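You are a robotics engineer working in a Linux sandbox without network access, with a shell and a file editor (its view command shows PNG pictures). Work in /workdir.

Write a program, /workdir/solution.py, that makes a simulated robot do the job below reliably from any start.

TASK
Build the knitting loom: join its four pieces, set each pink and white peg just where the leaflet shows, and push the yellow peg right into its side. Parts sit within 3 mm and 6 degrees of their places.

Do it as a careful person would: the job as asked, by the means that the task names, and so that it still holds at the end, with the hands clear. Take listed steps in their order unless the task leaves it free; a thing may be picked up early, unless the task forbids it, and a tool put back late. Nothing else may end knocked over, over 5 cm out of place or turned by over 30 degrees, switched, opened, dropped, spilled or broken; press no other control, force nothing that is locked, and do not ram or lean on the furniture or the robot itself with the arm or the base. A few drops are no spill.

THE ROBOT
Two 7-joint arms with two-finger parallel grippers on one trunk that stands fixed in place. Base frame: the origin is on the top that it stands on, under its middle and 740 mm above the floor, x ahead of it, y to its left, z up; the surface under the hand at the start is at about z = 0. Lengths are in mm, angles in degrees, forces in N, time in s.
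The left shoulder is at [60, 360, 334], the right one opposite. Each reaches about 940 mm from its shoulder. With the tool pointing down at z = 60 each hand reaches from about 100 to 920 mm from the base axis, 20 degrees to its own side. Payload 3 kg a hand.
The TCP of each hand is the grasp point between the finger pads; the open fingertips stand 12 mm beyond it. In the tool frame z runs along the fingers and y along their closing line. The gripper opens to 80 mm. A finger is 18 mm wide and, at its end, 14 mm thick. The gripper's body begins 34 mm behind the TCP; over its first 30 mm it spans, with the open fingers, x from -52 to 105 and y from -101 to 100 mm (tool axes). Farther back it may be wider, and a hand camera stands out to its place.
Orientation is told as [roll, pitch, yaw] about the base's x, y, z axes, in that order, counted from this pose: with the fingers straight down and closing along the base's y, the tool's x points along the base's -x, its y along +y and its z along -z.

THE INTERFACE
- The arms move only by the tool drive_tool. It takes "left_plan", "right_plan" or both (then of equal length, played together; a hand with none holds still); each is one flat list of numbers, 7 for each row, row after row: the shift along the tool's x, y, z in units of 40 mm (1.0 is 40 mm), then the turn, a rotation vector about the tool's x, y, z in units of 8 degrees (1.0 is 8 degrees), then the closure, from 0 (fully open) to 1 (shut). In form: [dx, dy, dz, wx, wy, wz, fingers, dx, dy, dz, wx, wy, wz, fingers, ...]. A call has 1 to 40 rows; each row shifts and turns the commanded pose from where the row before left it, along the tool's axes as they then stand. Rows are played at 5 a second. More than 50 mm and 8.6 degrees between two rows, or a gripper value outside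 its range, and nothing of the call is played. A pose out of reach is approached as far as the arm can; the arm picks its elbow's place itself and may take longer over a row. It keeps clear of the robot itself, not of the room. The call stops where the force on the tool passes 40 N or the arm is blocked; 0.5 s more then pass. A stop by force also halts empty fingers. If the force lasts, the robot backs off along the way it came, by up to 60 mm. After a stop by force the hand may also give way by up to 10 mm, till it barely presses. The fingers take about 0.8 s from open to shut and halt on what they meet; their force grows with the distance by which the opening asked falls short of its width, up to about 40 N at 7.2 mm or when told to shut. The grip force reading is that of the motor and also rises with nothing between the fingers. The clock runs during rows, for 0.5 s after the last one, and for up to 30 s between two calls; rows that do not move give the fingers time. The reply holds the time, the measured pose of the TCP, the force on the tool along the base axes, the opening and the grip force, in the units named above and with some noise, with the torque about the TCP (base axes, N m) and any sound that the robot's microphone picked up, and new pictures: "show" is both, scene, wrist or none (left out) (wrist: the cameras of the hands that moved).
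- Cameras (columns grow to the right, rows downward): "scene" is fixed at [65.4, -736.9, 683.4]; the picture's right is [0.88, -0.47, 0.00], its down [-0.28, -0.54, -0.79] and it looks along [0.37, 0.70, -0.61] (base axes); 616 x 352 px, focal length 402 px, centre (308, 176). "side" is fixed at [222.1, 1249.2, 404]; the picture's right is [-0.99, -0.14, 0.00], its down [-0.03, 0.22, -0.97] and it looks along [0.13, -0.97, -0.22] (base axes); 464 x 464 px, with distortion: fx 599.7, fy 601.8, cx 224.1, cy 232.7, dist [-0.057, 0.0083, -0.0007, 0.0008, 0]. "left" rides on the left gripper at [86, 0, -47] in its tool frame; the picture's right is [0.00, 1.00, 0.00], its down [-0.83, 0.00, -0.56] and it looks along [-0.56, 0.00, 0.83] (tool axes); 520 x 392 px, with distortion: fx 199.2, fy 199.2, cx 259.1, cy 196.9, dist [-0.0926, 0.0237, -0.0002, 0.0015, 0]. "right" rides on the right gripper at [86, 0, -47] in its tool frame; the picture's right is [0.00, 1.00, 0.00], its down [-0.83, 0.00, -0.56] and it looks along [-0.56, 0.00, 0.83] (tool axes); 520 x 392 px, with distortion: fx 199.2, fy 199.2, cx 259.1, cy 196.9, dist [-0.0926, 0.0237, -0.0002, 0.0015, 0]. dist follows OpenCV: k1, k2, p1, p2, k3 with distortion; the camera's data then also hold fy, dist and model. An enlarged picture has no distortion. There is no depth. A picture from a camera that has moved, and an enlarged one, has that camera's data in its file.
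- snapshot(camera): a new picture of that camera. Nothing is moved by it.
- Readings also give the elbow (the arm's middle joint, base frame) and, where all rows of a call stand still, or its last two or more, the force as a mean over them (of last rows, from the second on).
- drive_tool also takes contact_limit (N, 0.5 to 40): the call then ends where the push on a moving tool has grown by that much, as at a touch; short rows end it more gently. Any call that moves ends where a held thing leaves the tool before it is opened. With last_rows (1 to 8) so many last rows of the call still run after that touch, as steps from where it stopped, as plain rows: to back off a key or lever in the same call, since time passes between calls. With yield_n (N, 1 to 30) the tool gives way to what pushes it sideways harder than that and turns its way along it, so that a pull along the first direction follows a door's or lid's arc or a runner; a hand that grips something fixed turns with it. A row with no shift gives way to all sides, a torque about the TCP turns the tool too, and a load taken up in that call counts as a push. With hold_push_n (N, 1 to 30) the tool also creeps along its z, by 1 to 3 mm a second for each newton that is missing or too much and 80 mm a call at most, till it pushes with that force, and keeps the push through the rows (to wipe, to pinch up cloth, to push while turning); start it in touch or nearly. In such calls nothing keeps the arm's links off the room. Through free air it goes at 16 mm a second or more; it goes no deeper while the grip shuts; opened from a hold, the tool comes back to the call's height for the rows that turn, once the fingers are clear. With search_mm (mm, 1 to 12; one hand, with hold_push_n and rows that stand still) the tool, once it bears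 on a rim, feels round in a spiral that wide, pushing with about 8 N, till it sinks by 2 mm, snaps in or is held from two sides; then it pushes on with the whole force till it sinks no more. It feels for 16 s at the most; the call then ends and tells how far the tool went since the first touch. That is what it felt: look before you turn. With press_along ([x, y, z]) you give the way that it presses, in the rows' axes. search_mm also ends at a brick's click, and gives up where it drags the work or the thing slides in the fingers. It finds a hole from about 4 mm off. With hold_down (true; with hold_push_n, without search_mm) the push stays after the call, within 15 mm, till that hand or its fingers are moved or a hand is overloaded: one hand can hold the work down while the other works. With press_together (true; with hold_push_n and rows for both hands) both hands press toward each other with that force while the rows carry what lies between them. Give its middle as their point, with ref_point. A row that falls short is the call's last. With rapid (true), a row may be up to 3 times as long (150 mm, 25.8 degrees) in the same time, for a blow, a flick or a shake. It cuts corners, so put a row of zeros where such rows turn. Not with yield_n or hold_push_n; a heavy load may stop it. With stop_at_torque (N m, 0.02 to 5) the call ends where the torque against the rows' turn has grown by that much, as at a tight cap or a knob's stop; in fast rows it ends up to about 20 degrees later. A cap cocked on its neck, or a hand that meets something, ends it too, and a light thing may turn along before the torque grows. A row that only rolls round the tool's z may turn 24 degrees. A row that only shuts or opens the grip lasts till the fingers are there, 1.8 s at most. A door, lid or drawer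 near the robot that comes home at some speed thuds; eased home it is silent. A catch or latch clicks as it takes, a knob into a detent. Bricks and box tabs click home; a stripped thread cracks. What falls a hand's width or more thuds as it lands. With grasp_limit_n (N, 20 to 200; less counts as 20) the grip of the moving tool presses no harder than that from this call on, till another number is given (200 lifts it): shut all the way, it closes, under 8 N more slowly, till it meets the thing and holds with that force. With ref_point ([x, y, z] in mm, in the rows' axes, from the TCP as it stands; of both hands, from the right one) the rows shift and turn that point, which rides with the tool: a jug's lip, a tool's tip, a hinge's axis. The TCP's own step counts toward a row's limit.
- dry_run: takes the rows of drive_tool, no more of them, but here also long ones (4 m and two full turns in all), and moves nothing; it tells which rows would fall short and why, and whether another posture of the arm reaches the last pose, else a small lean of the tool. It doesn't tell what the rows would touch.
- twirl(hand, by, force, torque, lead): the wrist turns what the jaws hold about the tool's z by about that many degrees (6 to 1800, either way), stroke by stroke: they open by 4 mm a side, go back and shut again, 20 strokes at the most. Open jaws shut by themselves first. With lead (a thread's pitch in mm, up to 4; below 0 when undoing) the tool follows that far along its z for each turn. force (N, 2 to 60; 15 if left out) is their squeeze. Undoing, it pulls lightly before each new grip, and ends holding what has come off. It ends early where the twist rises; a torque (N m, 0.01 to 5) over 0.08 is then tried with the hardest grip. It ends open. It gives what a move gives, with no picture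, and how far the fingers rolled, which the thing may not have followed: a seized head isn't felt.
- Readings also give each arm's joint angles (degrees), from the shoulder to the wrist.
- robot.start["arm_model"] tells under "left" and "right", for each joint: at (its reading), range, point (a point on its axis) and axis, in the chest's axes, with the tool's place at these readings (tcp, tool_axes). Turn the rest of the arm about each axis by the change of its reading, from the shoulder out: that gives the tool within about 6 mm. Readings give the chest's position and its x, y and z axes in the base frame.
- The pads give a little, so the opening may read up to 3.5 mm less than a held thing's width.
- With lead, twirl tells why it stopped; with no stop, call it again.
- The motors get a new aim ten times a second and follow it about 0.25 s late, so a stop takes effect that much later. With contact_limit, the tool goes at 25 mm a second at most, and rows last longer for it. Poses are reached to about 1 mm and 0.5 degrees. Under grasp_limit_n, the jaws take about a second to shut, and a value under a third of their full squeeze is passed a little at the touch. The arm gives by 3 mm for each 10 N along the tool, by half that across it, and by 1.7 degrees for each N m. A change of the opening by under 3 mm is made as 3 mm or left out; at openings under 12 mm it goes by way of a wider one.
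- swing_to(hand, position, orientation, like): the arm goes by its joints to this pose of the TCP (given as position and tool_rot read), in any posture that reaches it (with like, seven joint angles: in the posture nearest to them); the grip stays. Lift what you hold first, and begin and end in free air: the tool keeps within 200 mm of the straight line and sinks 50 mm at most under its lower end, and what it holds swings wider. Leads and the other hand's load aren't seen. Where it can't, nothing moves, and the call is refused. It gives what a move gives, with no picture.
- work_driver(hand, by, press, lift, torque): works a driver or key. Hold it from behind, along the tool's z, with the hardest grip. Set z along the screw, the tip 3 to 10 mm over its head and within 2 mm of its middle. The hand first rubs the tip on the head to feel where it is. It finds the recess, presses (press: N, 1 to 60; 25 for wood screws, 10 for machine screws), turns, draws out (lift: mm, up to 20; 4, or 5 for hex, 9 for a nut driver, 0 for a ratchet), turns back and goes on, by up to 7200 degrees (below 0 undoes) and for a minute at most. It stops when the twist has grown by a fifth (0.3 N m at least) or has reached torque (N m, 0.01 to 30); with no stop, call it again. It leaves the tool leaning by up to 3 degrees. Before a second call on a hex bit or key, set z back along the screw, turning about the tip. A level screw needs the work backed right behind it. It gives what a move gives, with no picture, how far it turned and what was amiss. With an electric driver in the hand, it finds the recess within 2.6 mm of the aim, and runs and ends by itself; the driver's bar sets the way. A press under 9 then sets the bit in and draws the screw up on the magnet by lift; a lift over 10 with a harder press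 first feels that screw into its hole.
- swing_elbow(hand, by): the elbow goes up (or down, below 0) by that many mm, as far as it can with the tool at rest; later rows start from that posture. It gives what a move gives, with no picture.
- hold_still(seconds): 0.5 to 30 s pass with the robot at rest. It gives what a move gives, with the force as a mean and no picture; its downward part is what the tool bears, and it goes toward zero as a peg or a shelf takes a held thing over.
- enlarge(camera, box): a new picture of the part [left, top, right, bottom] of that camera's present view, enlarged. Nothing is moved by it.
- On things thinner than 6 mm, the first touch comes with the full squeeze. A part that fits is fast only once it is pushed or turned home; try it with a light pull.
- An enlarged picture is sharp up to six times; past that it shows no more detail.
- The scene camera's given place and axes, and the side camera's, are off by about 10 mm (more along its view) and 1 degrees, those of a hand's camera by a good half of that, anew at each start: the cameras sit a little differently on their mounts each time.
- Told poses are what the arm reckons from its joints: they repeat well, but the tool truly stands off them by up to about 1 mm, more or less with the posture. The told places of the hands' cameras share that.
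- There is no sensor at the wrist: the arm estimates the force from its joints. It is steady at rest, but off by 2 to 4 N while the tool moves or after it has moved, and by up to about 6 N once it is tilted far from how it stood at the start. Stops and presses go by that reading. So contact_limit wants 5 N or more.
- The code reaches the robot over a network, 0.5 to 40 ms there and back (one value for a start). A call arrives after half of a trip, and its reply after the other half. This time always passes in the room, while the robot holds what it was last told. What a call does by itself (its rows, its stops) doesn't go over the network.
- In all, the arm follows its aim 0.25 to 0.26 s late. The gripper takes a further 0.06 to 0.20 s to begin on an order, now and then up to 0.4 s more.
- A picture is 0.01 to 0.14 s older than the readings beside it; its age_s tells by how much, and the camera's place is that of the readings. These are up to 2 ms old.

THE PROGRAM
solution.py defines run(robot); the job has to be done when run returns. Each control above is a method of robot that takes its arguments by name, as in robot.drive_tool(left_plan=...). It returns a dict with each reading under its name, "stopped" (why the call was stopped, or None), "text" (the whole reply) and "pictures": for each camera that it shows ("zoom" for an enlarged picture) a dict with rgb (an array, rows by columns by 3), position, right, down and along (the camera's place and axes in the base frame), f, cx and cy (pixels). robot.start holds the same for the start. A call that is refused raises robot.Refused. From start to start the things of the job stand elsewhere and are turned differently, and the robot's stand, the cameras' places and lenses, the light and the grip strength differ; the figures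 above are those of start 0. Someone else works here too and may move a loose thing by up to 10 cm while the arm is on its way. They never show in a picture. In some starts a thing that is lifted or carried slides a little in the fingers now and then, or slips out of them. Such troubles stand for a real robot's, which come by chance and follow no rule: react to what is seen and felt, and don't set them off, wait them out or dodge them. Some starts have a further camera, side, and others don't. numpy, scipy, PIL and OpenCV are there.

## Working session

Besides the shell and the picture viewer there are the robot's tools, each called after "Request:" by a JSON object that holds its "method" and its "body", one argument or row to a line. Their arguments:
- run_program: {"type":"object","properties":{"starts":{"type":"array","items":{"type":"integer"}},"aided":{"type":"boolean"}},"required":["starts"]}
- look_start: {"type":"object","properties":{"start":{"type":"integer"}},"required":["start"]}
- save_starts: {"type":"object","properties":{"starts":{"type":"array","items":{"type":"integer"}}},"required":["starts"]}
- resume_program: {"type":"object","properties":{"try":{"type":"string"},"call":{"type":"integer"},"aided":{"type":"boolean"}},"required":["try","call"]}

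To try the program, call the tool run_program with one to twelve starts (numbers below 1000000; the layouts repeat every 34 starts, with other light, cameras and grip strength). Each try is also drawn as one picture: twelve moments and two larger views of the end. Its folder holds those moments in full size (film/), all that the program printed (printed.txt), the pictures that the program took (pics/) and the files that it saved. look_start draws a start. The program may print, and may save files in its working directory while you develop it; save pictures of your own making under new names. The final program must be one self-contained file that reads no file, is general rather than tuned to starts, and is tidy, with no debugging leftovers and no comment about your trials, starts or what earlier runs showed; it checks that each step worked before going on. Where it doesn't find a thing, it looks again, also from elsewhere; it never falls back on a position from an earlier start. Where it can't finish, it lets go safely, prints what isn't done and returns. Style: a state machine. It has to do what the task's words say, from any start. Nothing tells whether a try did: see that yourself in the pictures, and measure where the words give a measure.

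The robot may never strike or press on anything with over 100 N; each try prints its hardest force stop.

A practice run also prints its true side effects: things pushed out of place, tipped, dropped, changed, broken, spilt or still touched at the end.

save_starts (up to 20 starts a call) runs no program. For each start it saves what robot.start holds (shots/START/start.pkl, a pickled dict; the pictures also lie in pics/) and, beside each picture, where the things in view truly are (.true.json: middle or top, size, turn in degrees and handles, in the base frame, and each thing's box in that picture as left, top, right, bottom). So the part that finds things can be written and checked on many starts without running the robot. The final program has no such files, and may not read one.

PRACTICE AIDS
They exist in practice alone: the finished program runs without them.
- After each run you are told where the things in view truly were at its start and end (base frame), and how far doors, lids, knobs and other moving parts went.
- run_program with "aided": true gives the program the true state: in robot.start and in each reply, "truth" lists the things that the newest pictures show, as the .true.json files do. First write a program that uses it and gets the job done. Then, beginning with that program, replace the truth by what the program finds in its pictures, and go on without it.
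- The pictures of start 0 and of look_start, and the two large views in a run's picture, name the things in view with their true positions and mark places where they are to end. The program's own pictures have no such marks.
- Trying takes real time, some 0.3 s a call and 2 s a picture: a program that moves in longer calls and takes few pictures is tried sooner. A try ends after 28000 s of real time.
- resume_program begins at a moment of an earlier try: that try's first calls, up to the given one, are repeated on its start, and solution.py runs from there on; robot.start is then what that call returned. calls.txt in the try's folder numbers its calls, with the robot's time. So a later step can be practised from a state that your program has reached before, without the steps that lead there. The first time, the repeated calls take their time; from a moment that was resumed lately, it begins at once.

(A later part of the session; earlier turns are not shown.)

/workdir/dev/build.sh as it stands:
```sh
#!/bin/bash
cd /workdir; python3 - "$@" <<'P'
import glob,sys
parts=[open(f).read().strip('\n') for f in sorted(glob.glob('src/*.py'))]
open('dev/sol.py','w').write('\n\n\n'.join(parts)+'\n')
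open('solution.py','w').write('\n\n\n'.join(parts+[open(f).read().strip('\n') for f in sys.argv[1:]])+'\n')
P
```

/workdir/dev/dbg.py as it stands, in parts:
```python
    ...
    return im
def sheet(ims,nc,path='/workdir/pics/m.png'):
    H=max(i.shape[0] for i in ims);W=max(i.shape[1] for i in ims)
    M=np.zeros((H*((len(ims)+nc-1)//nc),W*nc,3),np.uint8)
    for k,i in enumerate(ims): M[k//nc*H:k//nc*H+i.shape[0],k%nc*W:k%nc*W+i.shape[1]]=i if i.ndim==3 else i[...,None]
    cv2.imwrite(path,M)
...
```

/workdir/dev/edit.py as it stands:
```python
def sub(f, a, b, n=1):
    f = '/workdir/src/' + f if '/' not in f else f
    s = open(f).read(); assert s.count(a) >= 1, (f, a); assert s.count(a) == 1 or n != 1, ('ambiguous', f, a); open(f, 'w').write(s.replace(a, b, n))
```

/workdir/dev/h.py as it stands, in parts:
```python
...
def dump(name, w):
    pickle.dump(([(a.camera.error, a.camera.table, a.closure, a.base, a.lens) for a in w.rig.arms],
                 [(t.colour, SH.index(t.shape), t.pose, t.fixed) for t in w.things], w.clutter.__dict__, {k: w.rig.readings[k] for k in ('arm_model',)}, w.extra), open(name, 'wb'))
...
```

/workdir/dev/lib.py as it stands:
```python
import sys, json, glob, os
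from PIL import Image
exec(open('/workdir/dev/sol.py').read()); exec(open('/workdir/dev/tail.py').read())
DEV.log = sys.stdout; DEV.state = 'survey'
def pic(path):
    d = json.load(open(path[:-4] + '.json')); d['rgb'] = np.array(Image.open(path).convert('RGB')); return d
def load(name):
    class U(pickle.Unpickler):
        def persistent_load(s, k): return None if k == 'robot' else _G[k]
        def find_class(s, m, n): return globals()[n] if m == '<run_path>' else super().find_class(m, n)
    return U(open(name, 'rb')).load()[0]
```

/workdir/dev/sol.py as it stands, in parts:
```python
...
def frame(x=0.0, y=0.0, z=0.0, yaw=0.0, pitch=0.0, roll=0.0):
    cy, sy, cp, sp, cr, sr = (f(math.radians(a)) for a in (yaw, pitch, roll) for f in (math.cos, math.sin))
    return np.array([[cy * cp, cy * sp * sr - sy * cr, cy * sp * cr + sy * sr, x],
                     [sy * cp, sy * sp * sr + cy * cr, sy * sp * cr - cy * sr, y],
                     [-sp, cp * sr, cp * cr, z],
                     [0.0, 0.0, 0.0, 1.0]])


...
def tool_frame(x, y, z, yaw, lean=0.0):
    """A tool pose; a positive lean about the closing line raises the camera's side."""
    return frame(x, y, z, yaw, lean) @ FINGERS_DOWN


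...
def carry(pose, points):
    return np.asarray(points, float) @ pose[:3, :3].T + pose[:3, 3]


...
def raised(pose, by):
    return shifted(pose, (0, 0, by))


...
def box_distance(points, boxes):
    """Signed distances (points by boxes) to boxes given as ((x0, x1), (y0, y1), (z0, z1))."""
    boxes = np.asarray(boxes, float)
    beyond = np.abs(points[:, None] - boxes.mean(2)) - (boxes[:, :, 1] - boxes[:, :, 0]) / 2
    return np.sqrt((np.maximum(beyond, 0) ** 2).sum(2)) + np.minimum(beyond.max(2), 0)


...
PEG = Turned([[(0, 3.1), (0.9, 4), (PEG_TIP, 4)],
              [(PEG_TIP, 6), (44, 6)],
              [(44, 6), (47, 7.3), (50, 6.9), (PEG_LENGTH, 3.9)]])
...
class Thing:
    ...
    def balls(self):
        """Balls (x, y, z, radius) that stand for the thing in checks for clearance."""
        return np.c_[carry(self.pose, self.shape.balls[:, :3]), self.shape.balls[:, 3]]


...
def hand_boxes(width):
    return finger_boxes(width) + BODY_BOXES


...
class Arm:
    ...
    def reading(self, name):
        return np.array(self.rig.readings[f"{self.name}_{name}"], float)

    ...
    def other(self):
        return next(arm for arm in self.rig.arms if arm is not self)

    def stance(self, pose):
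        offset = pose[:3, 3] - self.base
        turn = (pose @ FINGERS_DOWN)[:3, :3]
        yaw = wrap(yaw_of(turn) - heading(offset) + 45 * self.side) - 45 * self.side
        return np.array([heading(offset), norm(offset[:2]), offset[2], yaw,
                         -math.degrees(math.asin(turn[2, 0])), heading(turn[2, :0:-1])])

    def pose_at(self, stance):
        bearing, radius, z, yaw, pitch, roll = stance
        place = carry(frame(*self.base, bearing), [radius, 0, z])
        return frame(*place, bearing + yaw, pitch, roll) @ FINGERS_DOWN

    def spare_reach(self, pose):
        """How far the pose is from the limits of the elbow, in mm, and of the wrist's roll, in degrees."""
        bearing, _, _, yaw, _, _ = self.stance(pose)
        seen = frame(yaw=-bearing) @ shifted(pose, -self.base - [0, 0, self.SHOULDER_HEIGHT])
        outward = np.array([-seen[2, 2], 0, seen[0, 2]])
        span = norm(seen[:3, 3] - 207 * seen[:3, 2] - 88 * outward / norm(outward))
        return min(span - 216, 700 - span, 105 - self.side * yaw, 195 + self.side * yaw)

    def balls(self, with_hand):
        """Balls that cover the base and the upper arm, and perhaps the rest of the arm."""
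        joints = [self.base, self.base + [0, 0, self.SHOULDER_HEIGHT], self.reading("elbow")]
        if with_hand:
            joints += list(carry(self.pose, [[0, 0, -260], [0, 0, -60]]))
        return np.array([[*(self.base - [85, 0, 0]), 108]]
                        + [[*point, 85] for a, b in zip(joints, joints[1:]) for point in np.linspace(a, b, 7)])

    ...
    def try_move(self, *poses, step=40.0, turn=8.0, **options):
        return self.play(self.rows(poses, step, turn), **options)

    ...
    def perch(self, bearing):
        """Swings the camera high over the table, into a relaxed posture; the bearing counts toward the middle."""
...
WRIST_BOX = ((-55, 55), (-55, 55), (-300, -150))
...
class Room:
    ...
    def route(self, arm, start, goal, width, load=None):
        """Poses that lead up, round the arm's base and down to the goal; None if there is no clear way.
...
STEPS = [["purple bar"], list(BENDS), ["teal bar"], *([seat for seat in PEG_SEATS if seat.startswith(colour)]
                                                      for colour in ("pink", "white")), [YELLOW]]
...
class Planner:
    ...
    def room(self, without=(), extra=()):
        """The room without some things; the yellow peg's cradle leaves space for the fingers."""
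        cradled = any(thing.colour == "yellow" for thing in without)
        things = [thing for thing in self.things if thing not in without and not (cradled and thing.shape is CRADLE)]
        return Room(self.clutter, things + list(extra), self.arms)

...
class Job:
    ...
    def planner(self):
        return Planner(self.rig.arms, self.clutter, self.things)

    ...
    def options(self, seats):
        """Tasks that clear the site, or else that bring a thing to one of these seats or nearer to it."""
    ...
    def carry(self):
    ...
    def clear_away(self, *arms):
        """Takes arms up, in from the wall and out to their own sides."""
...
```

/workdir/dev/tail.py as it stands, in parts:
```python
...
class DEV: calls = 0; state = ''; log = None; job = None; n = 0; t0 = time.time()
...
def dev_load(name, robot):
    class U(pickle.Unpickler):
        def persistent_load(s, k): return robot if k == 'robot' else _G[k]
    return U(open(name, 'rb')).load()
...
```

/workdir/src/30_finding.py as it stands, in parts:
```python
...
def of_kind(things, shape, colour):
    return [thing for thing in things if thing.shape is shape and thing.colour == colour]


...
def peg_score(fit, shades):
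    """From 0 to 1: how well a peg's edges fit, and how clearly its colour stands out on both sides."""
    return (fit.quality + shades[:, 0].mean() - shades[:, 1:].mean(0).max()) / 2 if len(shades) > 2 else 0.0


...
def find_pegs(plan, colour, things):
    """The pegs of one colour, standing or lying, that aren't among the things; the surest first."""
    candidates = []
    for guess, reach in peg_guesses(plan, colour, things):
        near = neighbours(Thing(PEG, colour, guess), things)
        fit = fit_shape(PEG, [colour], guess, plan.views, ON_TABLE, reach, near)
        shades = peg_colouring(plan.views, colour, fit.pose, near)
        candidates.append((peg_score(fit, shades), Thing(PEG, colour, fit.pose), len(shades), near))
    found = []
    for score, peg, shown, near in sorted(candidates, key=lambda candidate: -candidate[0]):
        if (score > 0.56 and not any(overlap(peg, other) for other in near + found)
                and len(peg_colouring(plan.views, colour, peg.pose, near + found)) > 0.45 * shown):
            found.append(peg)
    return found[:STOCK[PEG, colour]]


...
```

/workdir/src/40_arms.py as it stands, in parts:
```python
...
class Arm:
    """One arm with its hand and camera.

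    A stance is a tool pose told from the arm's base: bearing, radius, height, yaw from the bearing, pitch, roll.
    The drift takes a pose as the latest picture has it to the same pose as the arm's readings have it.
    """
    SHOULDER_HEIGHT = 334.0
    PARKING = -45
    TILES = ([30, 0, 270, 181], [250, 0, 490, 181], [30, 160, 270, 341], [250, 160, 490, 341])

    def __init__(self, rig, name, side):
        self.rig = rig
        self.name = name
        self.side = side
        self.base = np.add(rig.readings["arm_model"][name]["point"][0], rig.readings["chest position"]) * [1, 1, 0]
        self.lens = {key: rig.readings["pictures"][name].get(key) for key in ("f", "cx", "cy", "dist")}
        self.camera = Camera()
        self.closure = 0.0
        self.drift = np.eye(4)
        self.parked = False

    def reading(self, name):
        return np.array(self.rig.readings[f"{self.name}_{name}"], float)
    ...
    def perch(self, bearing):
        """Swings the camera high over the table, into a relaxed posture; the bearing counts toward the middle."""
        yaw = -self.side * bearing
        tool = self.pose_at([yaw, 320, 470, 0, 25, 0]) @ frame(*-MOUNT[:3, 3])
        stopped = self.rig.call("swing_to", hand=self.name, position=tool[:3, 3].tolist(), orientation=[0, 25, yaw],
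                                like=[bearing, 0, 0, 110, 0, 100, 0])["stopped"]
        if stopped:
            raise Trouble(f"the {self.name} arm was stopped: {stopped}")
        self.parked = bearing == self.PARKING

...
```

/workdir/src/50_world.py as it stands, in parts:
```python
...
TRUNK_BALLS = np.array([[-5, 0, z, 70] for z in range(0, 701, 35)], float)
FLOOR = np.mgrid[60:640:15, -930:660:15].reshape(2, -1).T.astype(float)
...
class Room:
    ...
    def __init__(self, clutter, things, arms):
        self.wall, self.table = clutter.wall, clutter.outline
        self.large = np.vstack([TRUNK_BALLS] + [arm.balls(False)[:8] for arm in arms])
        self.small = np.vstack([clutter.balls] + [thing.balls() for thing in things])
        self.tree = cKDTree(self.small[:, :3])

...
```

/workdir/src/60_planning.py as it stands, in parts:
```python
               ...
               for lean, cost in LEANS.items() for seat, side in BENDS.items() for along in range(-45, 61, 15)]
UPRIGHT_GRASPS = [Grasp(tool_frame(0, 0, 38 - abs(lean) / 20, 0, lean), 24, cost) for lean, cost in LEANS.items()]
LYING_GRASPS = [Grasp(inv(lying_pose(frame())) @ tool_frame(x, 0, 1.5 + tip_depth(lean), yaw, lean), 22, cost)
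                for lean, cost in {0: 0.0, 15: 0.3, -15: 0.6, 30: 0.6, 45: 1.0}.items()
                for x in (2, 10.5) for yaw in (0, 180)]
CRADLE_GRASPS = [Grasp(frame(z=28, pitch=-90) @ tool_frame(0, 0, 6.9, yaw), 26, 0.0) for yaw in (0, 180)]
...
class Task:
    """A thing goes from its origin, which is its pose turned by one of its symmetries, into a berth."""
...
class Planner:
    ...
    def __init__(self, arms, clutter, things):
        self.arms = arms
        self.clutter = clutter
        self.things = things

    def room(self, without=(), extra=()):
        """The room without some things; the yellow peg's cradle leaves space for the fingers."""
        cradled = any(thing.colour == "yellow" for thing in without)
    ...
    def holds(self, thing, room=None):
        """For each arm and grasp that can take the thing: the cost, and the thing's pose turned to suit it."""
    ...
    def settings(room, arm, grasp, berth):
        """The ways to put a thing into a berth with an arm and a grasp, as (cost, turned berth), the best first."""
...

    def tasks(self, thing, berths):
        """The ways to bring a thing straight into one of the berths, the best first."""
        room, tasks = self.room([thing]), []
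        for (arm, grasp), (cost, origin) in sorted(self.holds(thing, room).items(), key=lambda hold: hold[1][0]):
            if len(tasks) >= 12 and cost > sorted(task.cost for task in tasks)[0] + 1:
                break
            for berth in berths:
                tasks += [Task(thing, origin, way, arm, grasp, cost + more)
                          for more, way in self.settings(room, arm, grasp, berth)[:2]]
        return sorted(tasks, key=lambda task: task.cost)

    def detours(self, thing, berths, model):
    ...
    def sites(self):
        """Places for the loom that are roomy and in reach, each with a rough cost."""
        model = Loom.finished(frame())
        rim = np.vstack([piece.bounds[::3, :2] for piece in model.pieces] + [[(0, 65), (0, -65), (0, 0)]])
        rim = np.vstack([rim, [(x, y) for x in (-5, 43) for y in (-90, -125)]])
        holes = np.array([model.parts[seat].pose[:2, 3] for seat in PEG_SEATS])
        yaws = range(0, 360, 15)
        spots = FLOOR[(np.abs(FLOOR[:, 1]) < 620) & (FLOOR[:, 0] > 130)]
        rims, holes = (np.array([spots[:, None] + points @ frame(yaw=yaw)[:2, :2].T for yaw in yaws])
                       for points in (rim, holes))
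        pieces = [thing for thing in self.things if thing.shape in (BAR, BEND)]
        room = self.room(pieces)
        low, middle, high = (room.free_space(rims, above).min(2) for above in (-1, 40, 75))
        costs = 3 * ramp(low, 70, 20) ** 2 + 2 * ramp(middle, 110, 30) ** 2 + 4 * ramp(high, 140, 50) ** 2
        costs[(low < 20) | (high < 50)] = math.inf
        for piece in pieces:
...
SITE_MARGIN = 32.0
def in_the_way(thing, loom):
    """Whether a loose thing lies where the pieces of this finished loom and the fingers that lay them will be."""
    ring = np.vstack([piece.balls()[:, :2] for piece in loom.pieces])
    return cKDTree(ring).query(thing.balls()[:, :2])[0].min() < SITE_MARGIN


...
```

```bash
cd /workdir && sed -n '506,527p' runs/021_start4/calls.txt | tr '\n' ';'; cat > dev/y4.py <<'EOF'
def run(robot):
    DEV.log = open('log.txt', 'w'); DEV.state='x'
    job, DEV.calls, state = dev_load('/workdir/runs/021_start4/st0508_choose.pkl', robot); job.rig.readings.update(robot.start)
    R, L = job.rig.arms
    seats = STEPS[3]
    tasks = [t for t in sorted(job.options(seats), key=job.reluctance) if t.arm is L]
    t = tasks[0]
    job.clear_away(R)
    there = job.planner.room().route(L, L.pose, t.over_pick, t.grasp.opening)
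    for k, p in enumerate([p for p in there if p is not None] + [t.pick]): print(k + 1, L.stance(p).round(), p[:3,3].round())
    print(R.reading('position'), R.reading('elbow'), L.reading('elbow'))
    def dry(poses):
        rows = L.rows([p for p in poses if p is not None], math.inf, math.inf)
        print(robot.dry_run(left_plan=[float(v) for r in rows for v in r])['text'][:300])
    dry([*there, t.pick])
    R.perch(-80); dry([*there, t.pick])
    R.perch(-45); print(L.try_move(*there), L.reading('position'), L.reading('elbow'), L.reading('joint angles'))
EOF
bash dev/build.sh dev/tail.py dev/y4.py
```

```text
506 617.7 s drive_tool;507 619.2 s drive_tool;508 619.2 s enlarge;509 626.0 s drive_tool;510 628.7 s swing_to;511 628.7 s dry_run;512 628.8 s dry_run;513 628.8 s dry_run;514 628.9 s dry_run;515 628.9 s dry_run;516 629.0 s dry_run;517 629.0 s dry_run;518 629.0 s dry_run;519 629.1 s dry_run;520 629.1 s dry_run;521 629.2 s dry_run;522 629.2 s dry_run;523 629.2 s dry_run;524 629.3 s dry_run;525 629.3 s dry_run;526 630.5 s drive_tool;527 634.8 s drive_tool;
```

Request:
{"method": "resume_program", "body": {
  "try": "021_start4",
  "call": 508
}}

```text
start 4: the program ran to its end; ended at 640 s after 7 calls; force stops 1, the hardest at 40 N; side effects: none; picture: runs/027_start4/film.png
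truly, at the start (base frame, mm): knitting loom bar middle [187.0, -614.0, 11.0], turned 130.0 degrees; knitting loom bar middle [365.0, -541.0, 11.0], turned -15.0 degrees; knitting loom bend middle [345.0, -335.0, 11.0], turned -142.0 degrees; knitting loom bend middle [354.0, -676.0, 11.0], turned 7.0 degrees; loom peg middle [114.0, -220.0, 26.0], turned 128.0 degrees; loom peg middle [288.0, -180.0, 36.0], turned -103.0 degrees; loom peg middle [341.0, -147.0, 36.0], turned -103.0 degrees; loom peg middle [330.0, -190.0, 36.0], turned -103.0 degrees; loom peg middle [383.0, -157.0, 36.0], turned -103.0 degrees; loom peg middle [373.0, -200.0, 36.0], turned -103.0 degrees; loom peg middle [426.0, -168.0, 36.0], turned -103.0 degrees; loom peg middle [283.0, -843.0, 36.0], turned -78.0 degrees; loom peg middle [159.0, -793.0, 26.0], turned -92.0 degrees; loom peg middle [326.0, -834.0, 36.0], turned -78.0 degrees; loom peg middle [336.0, -877.0, 36.0], turned -78.0 degrees; loom peg middle [369.0, -825.0, 36.0], turned -78.0 degrees
truly, at the end (base frame, mm): knitting loom bar middle [370.0, 64.0, 11.0], turned -74.0 degrees; knitting loom bar middle [466.0, 92.0, 11.0], turned 106.0 degrees; knitting loom bend middle [443.0, -8.0, 11.0], turned -73.0 degrees; knitting loom bend middle [393.0, 164.0, 11.0], turned 106.0 degrees; loom peg middle [114.0, -220.0, 26.0], turned 128.0 degrees; loom peg middle [288.0, -180.0, 36.0], turned -103.0 degrees; loom peg middle [341.0, -147.0, 36.0], turned -103.0 degrees; loom peg middle [330.0, -190.0, 36.0], turned -103.0 degrees; loom peg middle [383.0, -157.0, 36.0], turned -103.0 degrees; loom peg middle [373.0, -200.0, 36.0], turned -103.0 degrees; loom peg middle [426.0, -168.0, 36.0], turned -103.0 degrees; loom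 peg middle [283.0, -843.0, 36.0], turned -78.0 degrees; loom peg middle [159.0, -793.0, 26.0], turned -92.0 degrees; loom peg middle [326.0, -834.0, 36.0], turned -78.0 degrees; loom peg middle [336.0, -877.0, 36.0], turned -78.0 degrees; loom peg middle [369.0, -825.0, 36.0], turned -78.0 degrees
1 [ 45. 378. 391.  -0.  25.  -0.] [327. 628. 391.]
2 [ 34. 395. 368.  -2.  23.  -0.] [387. 582. 368.]
3 [ 23. 412. 344.  -3.  21.  -0.] [438. 524. 344.]
4 [ 13. 429. 321.  -5.  19.  -0.] [479. 454. 321.]
5 [  2. 446. 298.  -7.  17.  -0.] [506. 374. 298.]
6 [ -9. 463. 274.  -9.  15.   0.] [517. 287. 274.]
7 [-20. 480. 251. -10.  12.   0.] [512. 197. 251.]
8 [-31. 497. 228. -12.  10.   0.] [488. 107. 228.]
9 [-41. 514. 204. -14.   8.   0.] [445.  20. 204.]
10 [-52. 531. 181. -16.   6.   0.] [385. -60. 181.]
11 [-63. 548. 157. -17.   4.   0.] [ 308. -129.  157.]
12 [-74. 565. 134. -19.   2.   0.] [ 217. -183.  134.]
13 [-85. 582. 111. -21.   0.   0.] [ 114. -220.  111.]
14 [-85. 582. 111. -21.   0.   0.] [ 114. -220.  111.]
15 [-85. 582.  39. -21.   0.   0.] [ 114. -220.   39.]
[ 327.6 -626.7  391.6] [  56.9 -356.1  661. ] [ 54.9 358.  661.1]
left hand would fall short: row 13, 14, 15 (row 13: the arm would meet the other arm; short by 70.0 mm and 8.0 degrees; no clear posture reaches the last pose from here; it does with the tool turned by [-13.0, -7.0, 0.0] degrees about the base axes)
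left hand would fall short: row 15 (row 15: the arm would meet the robot's body; short by 70.0 mm and 0.0 degrees; no clear posture reaches the last pose from here; it does with the tool turned by [-13.0, -7.0, 0.0] degrees about the base axes)
None [ 177.7 -195.9  124.6] [209.9 196.  573. ] [ 31.9  31.7  46.9 120.5 -34.8  43.7   4.1]
```

```bash
cd /workdir && cat > dev/y5.py <<'EOF'
def run(robot):
    DEV.log = open('log.txt', 'w'); DEV.state='x'
    job, DEV.calls, state = dev_load('/workdir/runs/021_start4/st0053_choose.pkl', robot); job.rig.readings.update(robot.start)
    R, L = job.rig.arms
    rng = np.random.default_rng(1); out = []
    for arm in (L, R):
        arm.perch(-45); arm.other.perch(-45); arm.other.perch(-100)
        print(arm.other.reading('joint angles'), arm.other.reading('position'))
        arm.perch(10)
        n = 0
        while n < 260:
            kind = n % 4
            centre = (arm.other if kind < 2 else arm).base if kind < 3 else np.zeros(3)
            side = (arm.other if kind < 2 else arm).side
            r = rng.uniform(120, 230) if kind < 2 else rng.uniform(120, 260) if kind == 2 else rng.uniform(90, 220)
            th = -side * rng.uniform(15, 100) if kind < 2 else rng.uniform(-100, 100)
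            p = carry(frame(*centre, th), [r, 0, rng.choice([15, 34, 44])])
            if p[0] < 50: continue
            pose = tool_frame(*p, rng.uniform(-180, 180), rng.choice([0, 0, 15, -15, 30, 42]))
            if min(arm.spare_reach(pose), arm.spare_reach(raised(pose, 72))) < 5: continue
            a, b = arm.stance(arm.pose), arm.stance(raised(pose, 72))
            mid = np.r_[b[0], 400, 250, b[3:]]
            poses = [arm.pose_at(s) for s in [*np.linspace(a, mid, 9)[1:], *np.linspace(mid, b, 5)[1:]]] + [pose]
            rows = arm.rows(poses, math.inf, math.inf)
            t = robot.dry_run(**{arm.name + '_plan': [float(v) for r_ in rows for v in r_]})['text']
            out.append((arm.name, kind, pose, t)); n += 1
    pickle.dump(out, open('probe.pkl', 'wb'))
    print(Counter((o[1], o[3].split('(')[-1].split(':')[-1].split(';')[0][:50]) for o in out))
EOF
bash dev/build.sh dev/tail.py dev/y5.py
```

```text
(no output)
```

Request:
{"method": "resume_program", "body": {
  "try": "021_start4",
  "call": 53
}}

```text
start 4: the program ran to its end; ended at 62 s after 528 calls; force stops 0; side effects: none; picture: runs/028_start4/film.png
truly, at the start (base frame, mm): knitting loom bar middle [187.0, -614.0, 11.0], turned 130.0 degrees; knitting loom bar middle [365.0, -541.0, 11.0], turned -15.0 degrees; knitting loom bend middle [345.0, -335.0, 11.0], turned -142.0 degrees; knitting loom bend middle [354.0, -676.0, 11.0], turned 7.0 degrees; loom peg middle [114.0, -220.0, 26.0], turned 128.0 degrees; loom peg middle [288.0, -180.0, 36.0], turned -103.0 degrees; loom peg middle [341.0, -147.0, 36.0], turned -103.0 degrees; loom peg middle [330.0, -190.0, 36.0], turned -103.0 degrees; loom peg middle [383.0, -157.0, 36.0], turned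 -103.0 degrees; loom peg middle [373.0, -200.0, 36.0], turned -103.0 degrees; loom peg middle [426.0, -168.0, 36.0], turned -103.0 degrees; loom peg middle [283.0, -843.0, 36.0], turned -78.0 degrees; loom peg middle [159.0, -793.0, 26.0], turned -92.0 degrees; loom peg middle [326.0, -834.0, 36.0], turned -78.0 degrees; loom peg middle [336.0, -877.0, 36.0], turned -78.0 degrees; loom peg middle [369.0, -825.0, 36.0], turned -78.0 degrees
truly, at the end (base frame, mm): knitting loom bar middle [187.0, -614.0, 11.0], turned 130.0 degrees; knitting loom bar middle [365.0, -541.0, 11.0], turned -15.0 degrees; knitting loom bend middle [345.0, -335.0, 11.0], turned -142.0 degrees; knitting loom bend middle [354.0, -676.0, 11.0], turned 7.0 degrees; loom peg middle [114.0, -220.0, 26.0], turned 128.0 degrees; loom peg middle [288.0, -180.0, 36.0], turned -103.0 degrees; loom peg middle [341.0, -147.0, 36.0], turned -103.0 degrees; loom peg middle [330.0, -190.0, 36.0], turned -103.0 degrees; loom peg middle [383.0, -157.0, 36.0], turned -103.0 degrees; loom peg middle [373.0, -200.0, 36.0], turned -103.0 degrees; loom peg middle [426.0, -168.0, 36.0], turned -103.0 degrees; loom peg middle [283.0, -843.0, 36.0], turned -78.0 degrees; loom peg middle [159.0, -793.0, 26.0], turned -92.0 degrees; loom peg middle [326.0, -834.0, 36.0], turned -78.0 degrees; loom peg middle [336.0, -877.0, 36.0], turned -78.0 degrees; loom peg middle [369.0, -825.0, 36.0], turned -78.0 degrees
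[-95.4 -15.6  -4.2 124.3  -0.6  96.1   1. ] [  -5.5 -732.   391. ]
[-96.5 -15.5  -3.3 124.2  -0.4  96.3   0.6] [ -6.1 731.7 390.7]
Counter({(2, 'every row is in reach'): 123, (3, 'every row is in reach'): 80, (1, " the arm would meet the robot's body"): 59, (0, " the arm would meet the robot's body"): 58, (3, " the arm would meet the robot's body"): 47, (0, 'every row is in reach'): 46, (1, 'every row is in reach'): 35, (1, ' the arm would meet the other arm'): 34, (0, ' the arm would meet the other arm'): 26, (2, " the arm would meet the robot's body"): 7, (3, ' the arm would meet the other arm'): 3, (1, '1 is at the shoulder)'): 2})
```

```bash
cd /workdir && cat > /tmp/a.py <<'EOF'
exec(open('/workdir/dev/lib.py').read())
job = load('/workdir/runs/021_start4/st0053_choose.pkl')
out = pickle.load(open('/workdir/runs/028_start4/probe.pkl','rb'))
R, L = job.rig.arms
A = {'right': R, 'left': L}
import matplotlib; matplotlib.use('Agg'); import matplotlib.pyplot as plt
fig, ax = plt.subplots(2, 3, figsize=(16, 10)); ax = ax.ravel()
boxes = hand_boxes(80) + [WRIST_BOX]
def gap(pose, balls, bx=boxes): return (box_distance(carry(inv(pose), balls[:, :3]), bx) - balls[:, 3:]).min()
for name, kind, pose, t in out:
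    arm = A[name]; ok = 'every' in t; col = 'g' if ok else 'r' if 'body' in t else 'b'
    k = 0 if kind < 2 else kind - 1
    base = (arm.other if kind < 2 else arm).base if kind < 3 else np.zeros(3)
    axis = np.array([[*base[:2], z, 0] for z in range(0, 335, 10)])
    g1 = min(gap(p, axis[:15]) for p in (pose, raised(pose, 36), raised(pose, 72)))
    g2 = min(gap(p, axis[15:]) for p in (pose, raised(pose, 36), raised(pose, 72)))
    ax[k].plot(g1, g2, col + '.')
    ax[3 + k].plot(pose[0, 3], pose[1, 3] * arm.side, col + '.')
for a in ax: a.grid()
plt.tight_layout(); plt.savefig('/workdir/pics/m.png', dpi=75)
EOF
python3 /tmp/a.py
```

```text
Traceback (most recent call last):
  File "/tmp/a.py", line 6, in <module>
    import matplotlib; matplotlib.use('Agg'); import matplotlib.pyplot as plt
    ^^^^^^^^^^^^^^^^^
ModuleNotFoundError: No module named 'matplotlib'
```

View /workdir/pics/m.png

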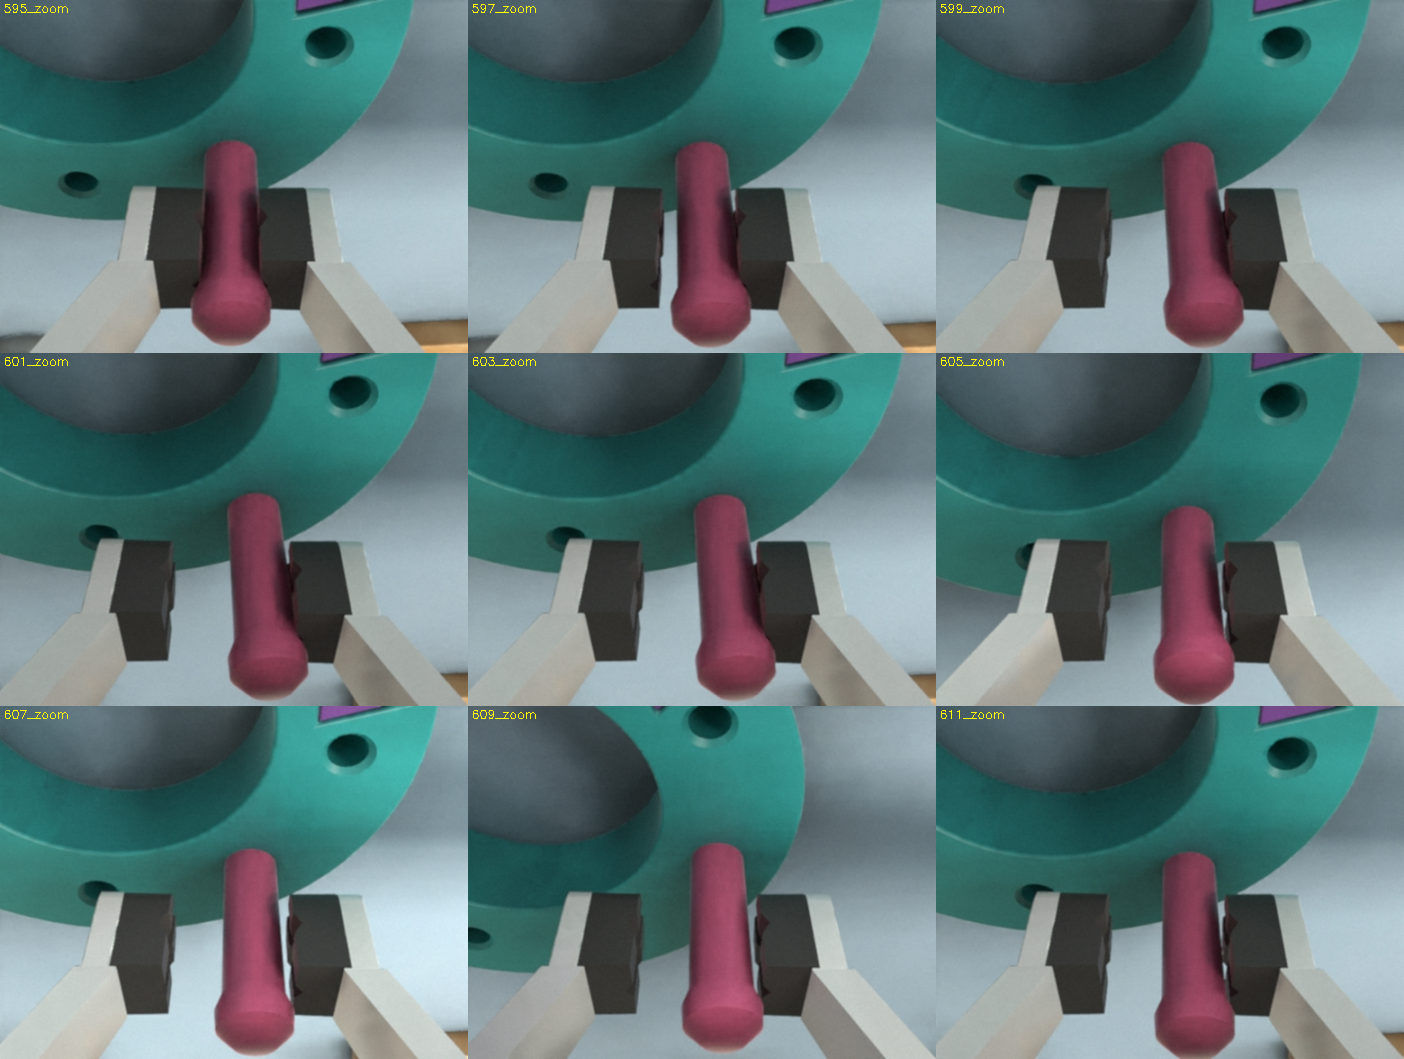

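```bash
cd /workdir && cat > /tmp/a.py <<'EOF'
exec(open('/workdir/dev/lib.py').read())
job = load('/workdir/runs/021_start4/st0053_choose.pkl')
out = pickle.load(open('/workdir/runs/028_start4/probe.pkl','rb'))
R, L = job.rig.arms
A = {'right': R, 'left': L}
boxes = hand_boxes(80) + [WRIST_BOX]
def gap(pose, balls, bx=boxes): return (box_distance(carry(inv(pose), balls[:, :3]), bx) - balls[:, 3:]).min()
rows = {0: [], 1: [], 2: []}
for name, kind, pose, t in out:
    arm = A[name]; ok = 'every' in t; col = '.' if ok else 'B' if 'body' in t else 'A' if 'other arm' in t else '?'
    k = 0 if kind < 2 else kind - 1
    base = (arm.other if kind < 2 else arm).base if kind < 3 else np.zeros(3)
    axis = np.array([[*base[:2], z, 0] for z in range(0, 335, 10)])
    g1 = min(gap(p, axis[:15]) for p in (pose, raised(pose, 36), raised(pose, 72)))
    g2 = min(gap(p, axis[15:]) for p in (pose, raised(pose, 36), raised(pose, 72)))
    rows[k].append((g1, g2, col, pose[0,3], pose[1,3]*arm.side))
for k, rs in rows.items():
    print('kind', k)
    for lo in range(0, 200, 10):
        s = sorted(r[2] for r in rs if lo <= min(r[:2]) < lo + 10 or (lo == 0 and min(r[:2]) < 0))
        print(lo, ''.join(s))
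EOF
python3 /tmp/a.py
```

```text
kind 0
0 AAAAAAAAAAABBBBBBB
10 AAAAAAAABBBBB
20 AAAAAAAAABBBBBBB
30 AAAAAAAABBBBBBBBBBBBBB
40 AAAAABBBBBBBBBBBBB
50 AAAAABBBBBBBB
60 AABBBBBBBBBBB
70 ABBBBBBBBBBBB
80 AAAAAAABBBBBBBBBBB
90 .......ABBBBBBBBBBBBBBBBB
100 ..................AAB
110 .................ABB
120 .............BB
130 .......?B
140 .............B
150 ..?BBB
160 ...BB
170 .
180 
190 
kind 1
0 
10 
20 
30 
40 
50 
60 
70 
80 
90 
100 .
110 ..
120 .....B
130 ..............
140 .............
150 .....................BB
160 ....................B
170 ..................BBB
180 ...............
190 .......
kind 2
0 ......BBBBBBBBBBBBBBBBBBBBBB
10 ..BBBBBBB
20 ..BBBB
30 ....BB
40 .......BBB
50 .........B
60 ........
70 ........BB
80 ......ABB
90 ...B
100 .......BB
110 ......B
120 ...
130 .
140 .....A
150 A
160 ..
170 .
180 
190 
```

```bash
cd /workdir && cat > /tmp/e.py <<'EOF'
import sys; sys.path.insert(0, '/workdir/dev')
from edit import sub
# finding: a peg in a hole is likelier than one lying behind it
sub('30_finding.py', """        candidates.append((peg_score(fit, shades), Thing(PEG, colour, fit.pose), len(shades), near))
    found = []
    for score, peg, shown, near in sorted(candidates, key=lambda candidate: -candidate[0]):
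""", """        candidates.append((peg_score(fit, shades), reach, Thing(PEG, colour, fit.pose), len(shades), near))
    found = []
    for score, _, peg, shown, near in sorted(candidates, key=lambda candidate: candidate[1] / 40 - candidate[0]):
""")
sub('30_finding.py', '''that aren't among the things; the surest first."""''', '''that aren't among the things; the likeliest first."""''')
# arms
sub('40_arms.py', "    PARKING = -45\n", "    PARKING, FAR_PARKING = -45, -100\n")
sub('40_arms.py', "        self.parked = False\n\n    def reading", "        self.parked = None\n\n    def reading")
sub('40_arms.py', "        self.parked = False\n        for first", "        self.parked = None\n        for first")
sub('40_arms.py', "self.parked = bearing == self.PARKING", "self.parked = bearing if bearing in (self.PARKING, self.FAR_PARKING) else None")
sub('50_world.py', """        self.large = np.vstack([TRUNK_BALLS] + [arm.balls(False)[:8] for arm in arms])
""", """        self.large = np.vstack([TRUNK_BALLS] + [COLUMN_BALLS + [*arm.base, 0] for arm in arms])
""")
sub('50_world.py', "FLOOR =", "COLUMN_BALLS = np.array([[-85, 0, 0, 108]] + [[0, 0, z, 96] for z in range(0, 361, 40)], float)\nFLOOR =")
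# planning
sub('60_planning.py', "tool_frame(0, 0, 38 - abs(lean) / 20, 0, lean)", "tool_frame(0, 0, 34, 0, lean)")
sub('60_planning.py', "for x in (2, 10.5) for yaw in (0, 180)]", "for x in (0, 10 if lean == 45 else 5) for yaw in (0, 180)]")
sub('60_planning.py', '''    def tasks(self, thing, berths):
        """The ways to bring a thing straight into one of the berths, the best first."""
        room, tasks = self.room([thing]), []
        for (arm, grasp), (cost, origin) in sorted(self.holds(thing, room).items(), key=lambda hold: hold[1][0]):
            if len(tasks) >= 12 and cost > sorted(task.cost for task in tasks)[0] + 1:
                break
            for berth in berths:
                tasks += [Task(thing, origin, way, arm, grasp, cost + more)
                          for more, way in self.settings(room, arm, grasp, berth)[:2]]
        return sorted(tasks, key=lambda task: task.cost)
''', '''    def tasks(self, thing, berths):
        """Ways to bring a thing straight into one of the berths: the best two for each arm and grasp."""
        room = self.room([thing])
        for (arm, grasp), (cost, origin) in self.holds(thing, room).items():
            key = arm, grasp, thing.colour
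            if key not in self.ways or thing.shape is not PEG:
                self.ways[key] = sorted((way for berth in berths for way in self.settings(room, arm, grasp, berth)[:1]),
                                        key=lambda way: way[0])
            for more, way in self.ways[key][:2]:
                yield Task(thing, origin, way, arm, grasp, cost + more)
''')
sub('60_planning.py', "        self.things = things\n\n    def room", "        self.things = things\n        self.ways = {}\n\n    def room")
sub('60_planning.py', "spots = FLOOR[(np.abs(FLOOR[:, 1]) < 620)", "spots = FLOOR[(np.abs(FLOOR[:, 1]) < 560)")
sub('60_planning.py', "    return cKDTree(ring).query(thing.balls()[:, :2])[0].min() < SITE_MARGIN", "    return cKDTree(ring).query(thing.balls()[:, :2])[0].min() < (SITE_MARGIN / 2 if thing.shape is PEG else SITE_MARGIN)")
EOF
python3 /tmp/e.py && bash dev/build.sh dev/tail.py && cat > /tmp/a.py <<'EOF'
exec(open('/workdir/dev/lib.py').read())
import cProfile, pstats
job = load('/workdir/runs/021_start4/st0508_choose.pkl')
for a in job.rig.arms: a.parked = -45 if a.parked else None
t = time.time()
pl = job.planner
berths = [job.loom.berth(s) for s in STEPS[3]]
for peg in of_kind(job.things, PEG, 'pink'):
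    ts = sorted(pl.tasks(peg, berths), key=lambda t: t.cost)
    print(peg.place, round(time.time() - t, 1), [(x.arm.name[0], round(x.cost, 1), x.arm.stance(x.pick)[3:5].round().tolist()) for x in ts[::2]])
EOF
python3 /tmp/a.py
```

```text
[ 426.61 -168.96   36.55] 2.3 [('l', np.float64(0.6), [-11.0, -0.0]), ('r', np.float64(0.6), [11.0, 0.0]), ('l', np.float64(2.6), [-11.0, 15.0]), ('r', np.float64(2.6), [11.0, 15.0]), ('l', np.float64(3.5), [4.0, -15.0]), ('r', np.float64(3.5), [86.0, -15.0]), ('l', np.float64(4.7), [-11.0, 30.0]), ('r', np.float64(4.8), [26.0, 30.0]), ('r', np.float64(6.7), [26.0, 42.0]), ('l', np.float64(7.0), [64.0, 42.0])]
[ 287.85 -180.67   36.61] 2.4 [('l', np.float64(0.7), [2.0, -0.0]), ('l', np.float64(2.6), [17.0, 15.0]), ('r', np.float64(2.7), [-14.0, 15.0]), ('l', np.float64(3.4), [2.0, -15.0]), ('l', np.float64(4.8), [-133.0, 30.0]), ('r', np.float64(4.9), [166.0, -15.0]), ('r', np.float64(5.0), [166.0, -15.0]), ('r', np.float64(6.7), [76.0, 42.0]), ('l', np.float64(7.0), [-118.0, 42.0])]
[ 373.42 -201.26   36.74] 2.6 [('r', np.float64(0.6), [10.0, -0.0]), ('l', np.float64(0.7), [7.0, -0.0]), ('l', np.float64(2.5), [-8.0, 15.0]), ('r', np.float64(2.6), [9.0, 15.0]), ('r', np.float64(3.4), [85.0, -15.0]), ('l', np.float64(3.6), [-83.0, -15.0]), ('l', np.float64(4.5), [-23.0, 30.0]), ('r', np.float64(5.0), [-80.0, 30.0]), ('r', np.float64(6.9), [-80.0, 42.0]), ('l', np.float64(11.7), [-38.0, 42.0])]
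[ 330.67 -190.91   36.92] 2.8 [('l', np.float64(0.6), [0.0, -0.0]), ('r', np.float64(1.4), [-5.0, 0.0]), ('l', np.float64(2.5), [15.0, 15.0]), ('r', np.float64(2.7), [-80.0, 15.0]), ('r', np.float64(3.4), [100.0, -15.0]), ('l', np.float64(3.5), [-165.0, -15.0]), ('l', np.float64(6.1), [-105.0, 30.0]), ('r', np.float64(7.3), [-65.0, 30.0])]
[ 113.96 -219.91   26.94] 2.9 [('l', np.float64(2.7), [-21.0, -15.0]), ('r', np.float64(7.3), [5.0, 42.0]), ('l', np.float64(10.3), [99.0, 42.0])]
[ 341.   -148.08   36.77] 3.1 [('l', np.float64(0.7), [1.0, 0.0]), ('r', np.float64(0.7), [-7.0, -0.0]), ('l', np.float64(2.5), [1.0, 15.0]), ('r', np.float64(2.6), [68.0, 15.0]), ('l', np.float64(3.3), [-14.0, -15.0]), ('r', np.float64(3.6), [158.0, -15.0]), ('l', np.float64(4.8), [-164.0, 30.0]), ('r', np.float64(4.8), [68.0, 30.0]), ('r', np.float64(6.7), [68.0, 42.0]), ('l', np.float64(7.0), [-164.0, 42.0])]
[ 383.77 -158.6    36.67] 3.3 [('r', np.float64(0.7), [2.0, 0.0]), ('l', np.float64(0.7), [1.0, -0.0]), ('l', np.float64(2.6), [1.0, 15.0]), ('r', np.float64(2.6), [2.0, 15.0]), ('l', np.float64(3.4), [1.0, -15.0]), ('r', np.float64(3.5), [92.0, -15.0]), ('l', np.float64(5.2), [61.0, 30.0]), ('r', np.float64(5.3), [-29.0, 30.0])]
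```

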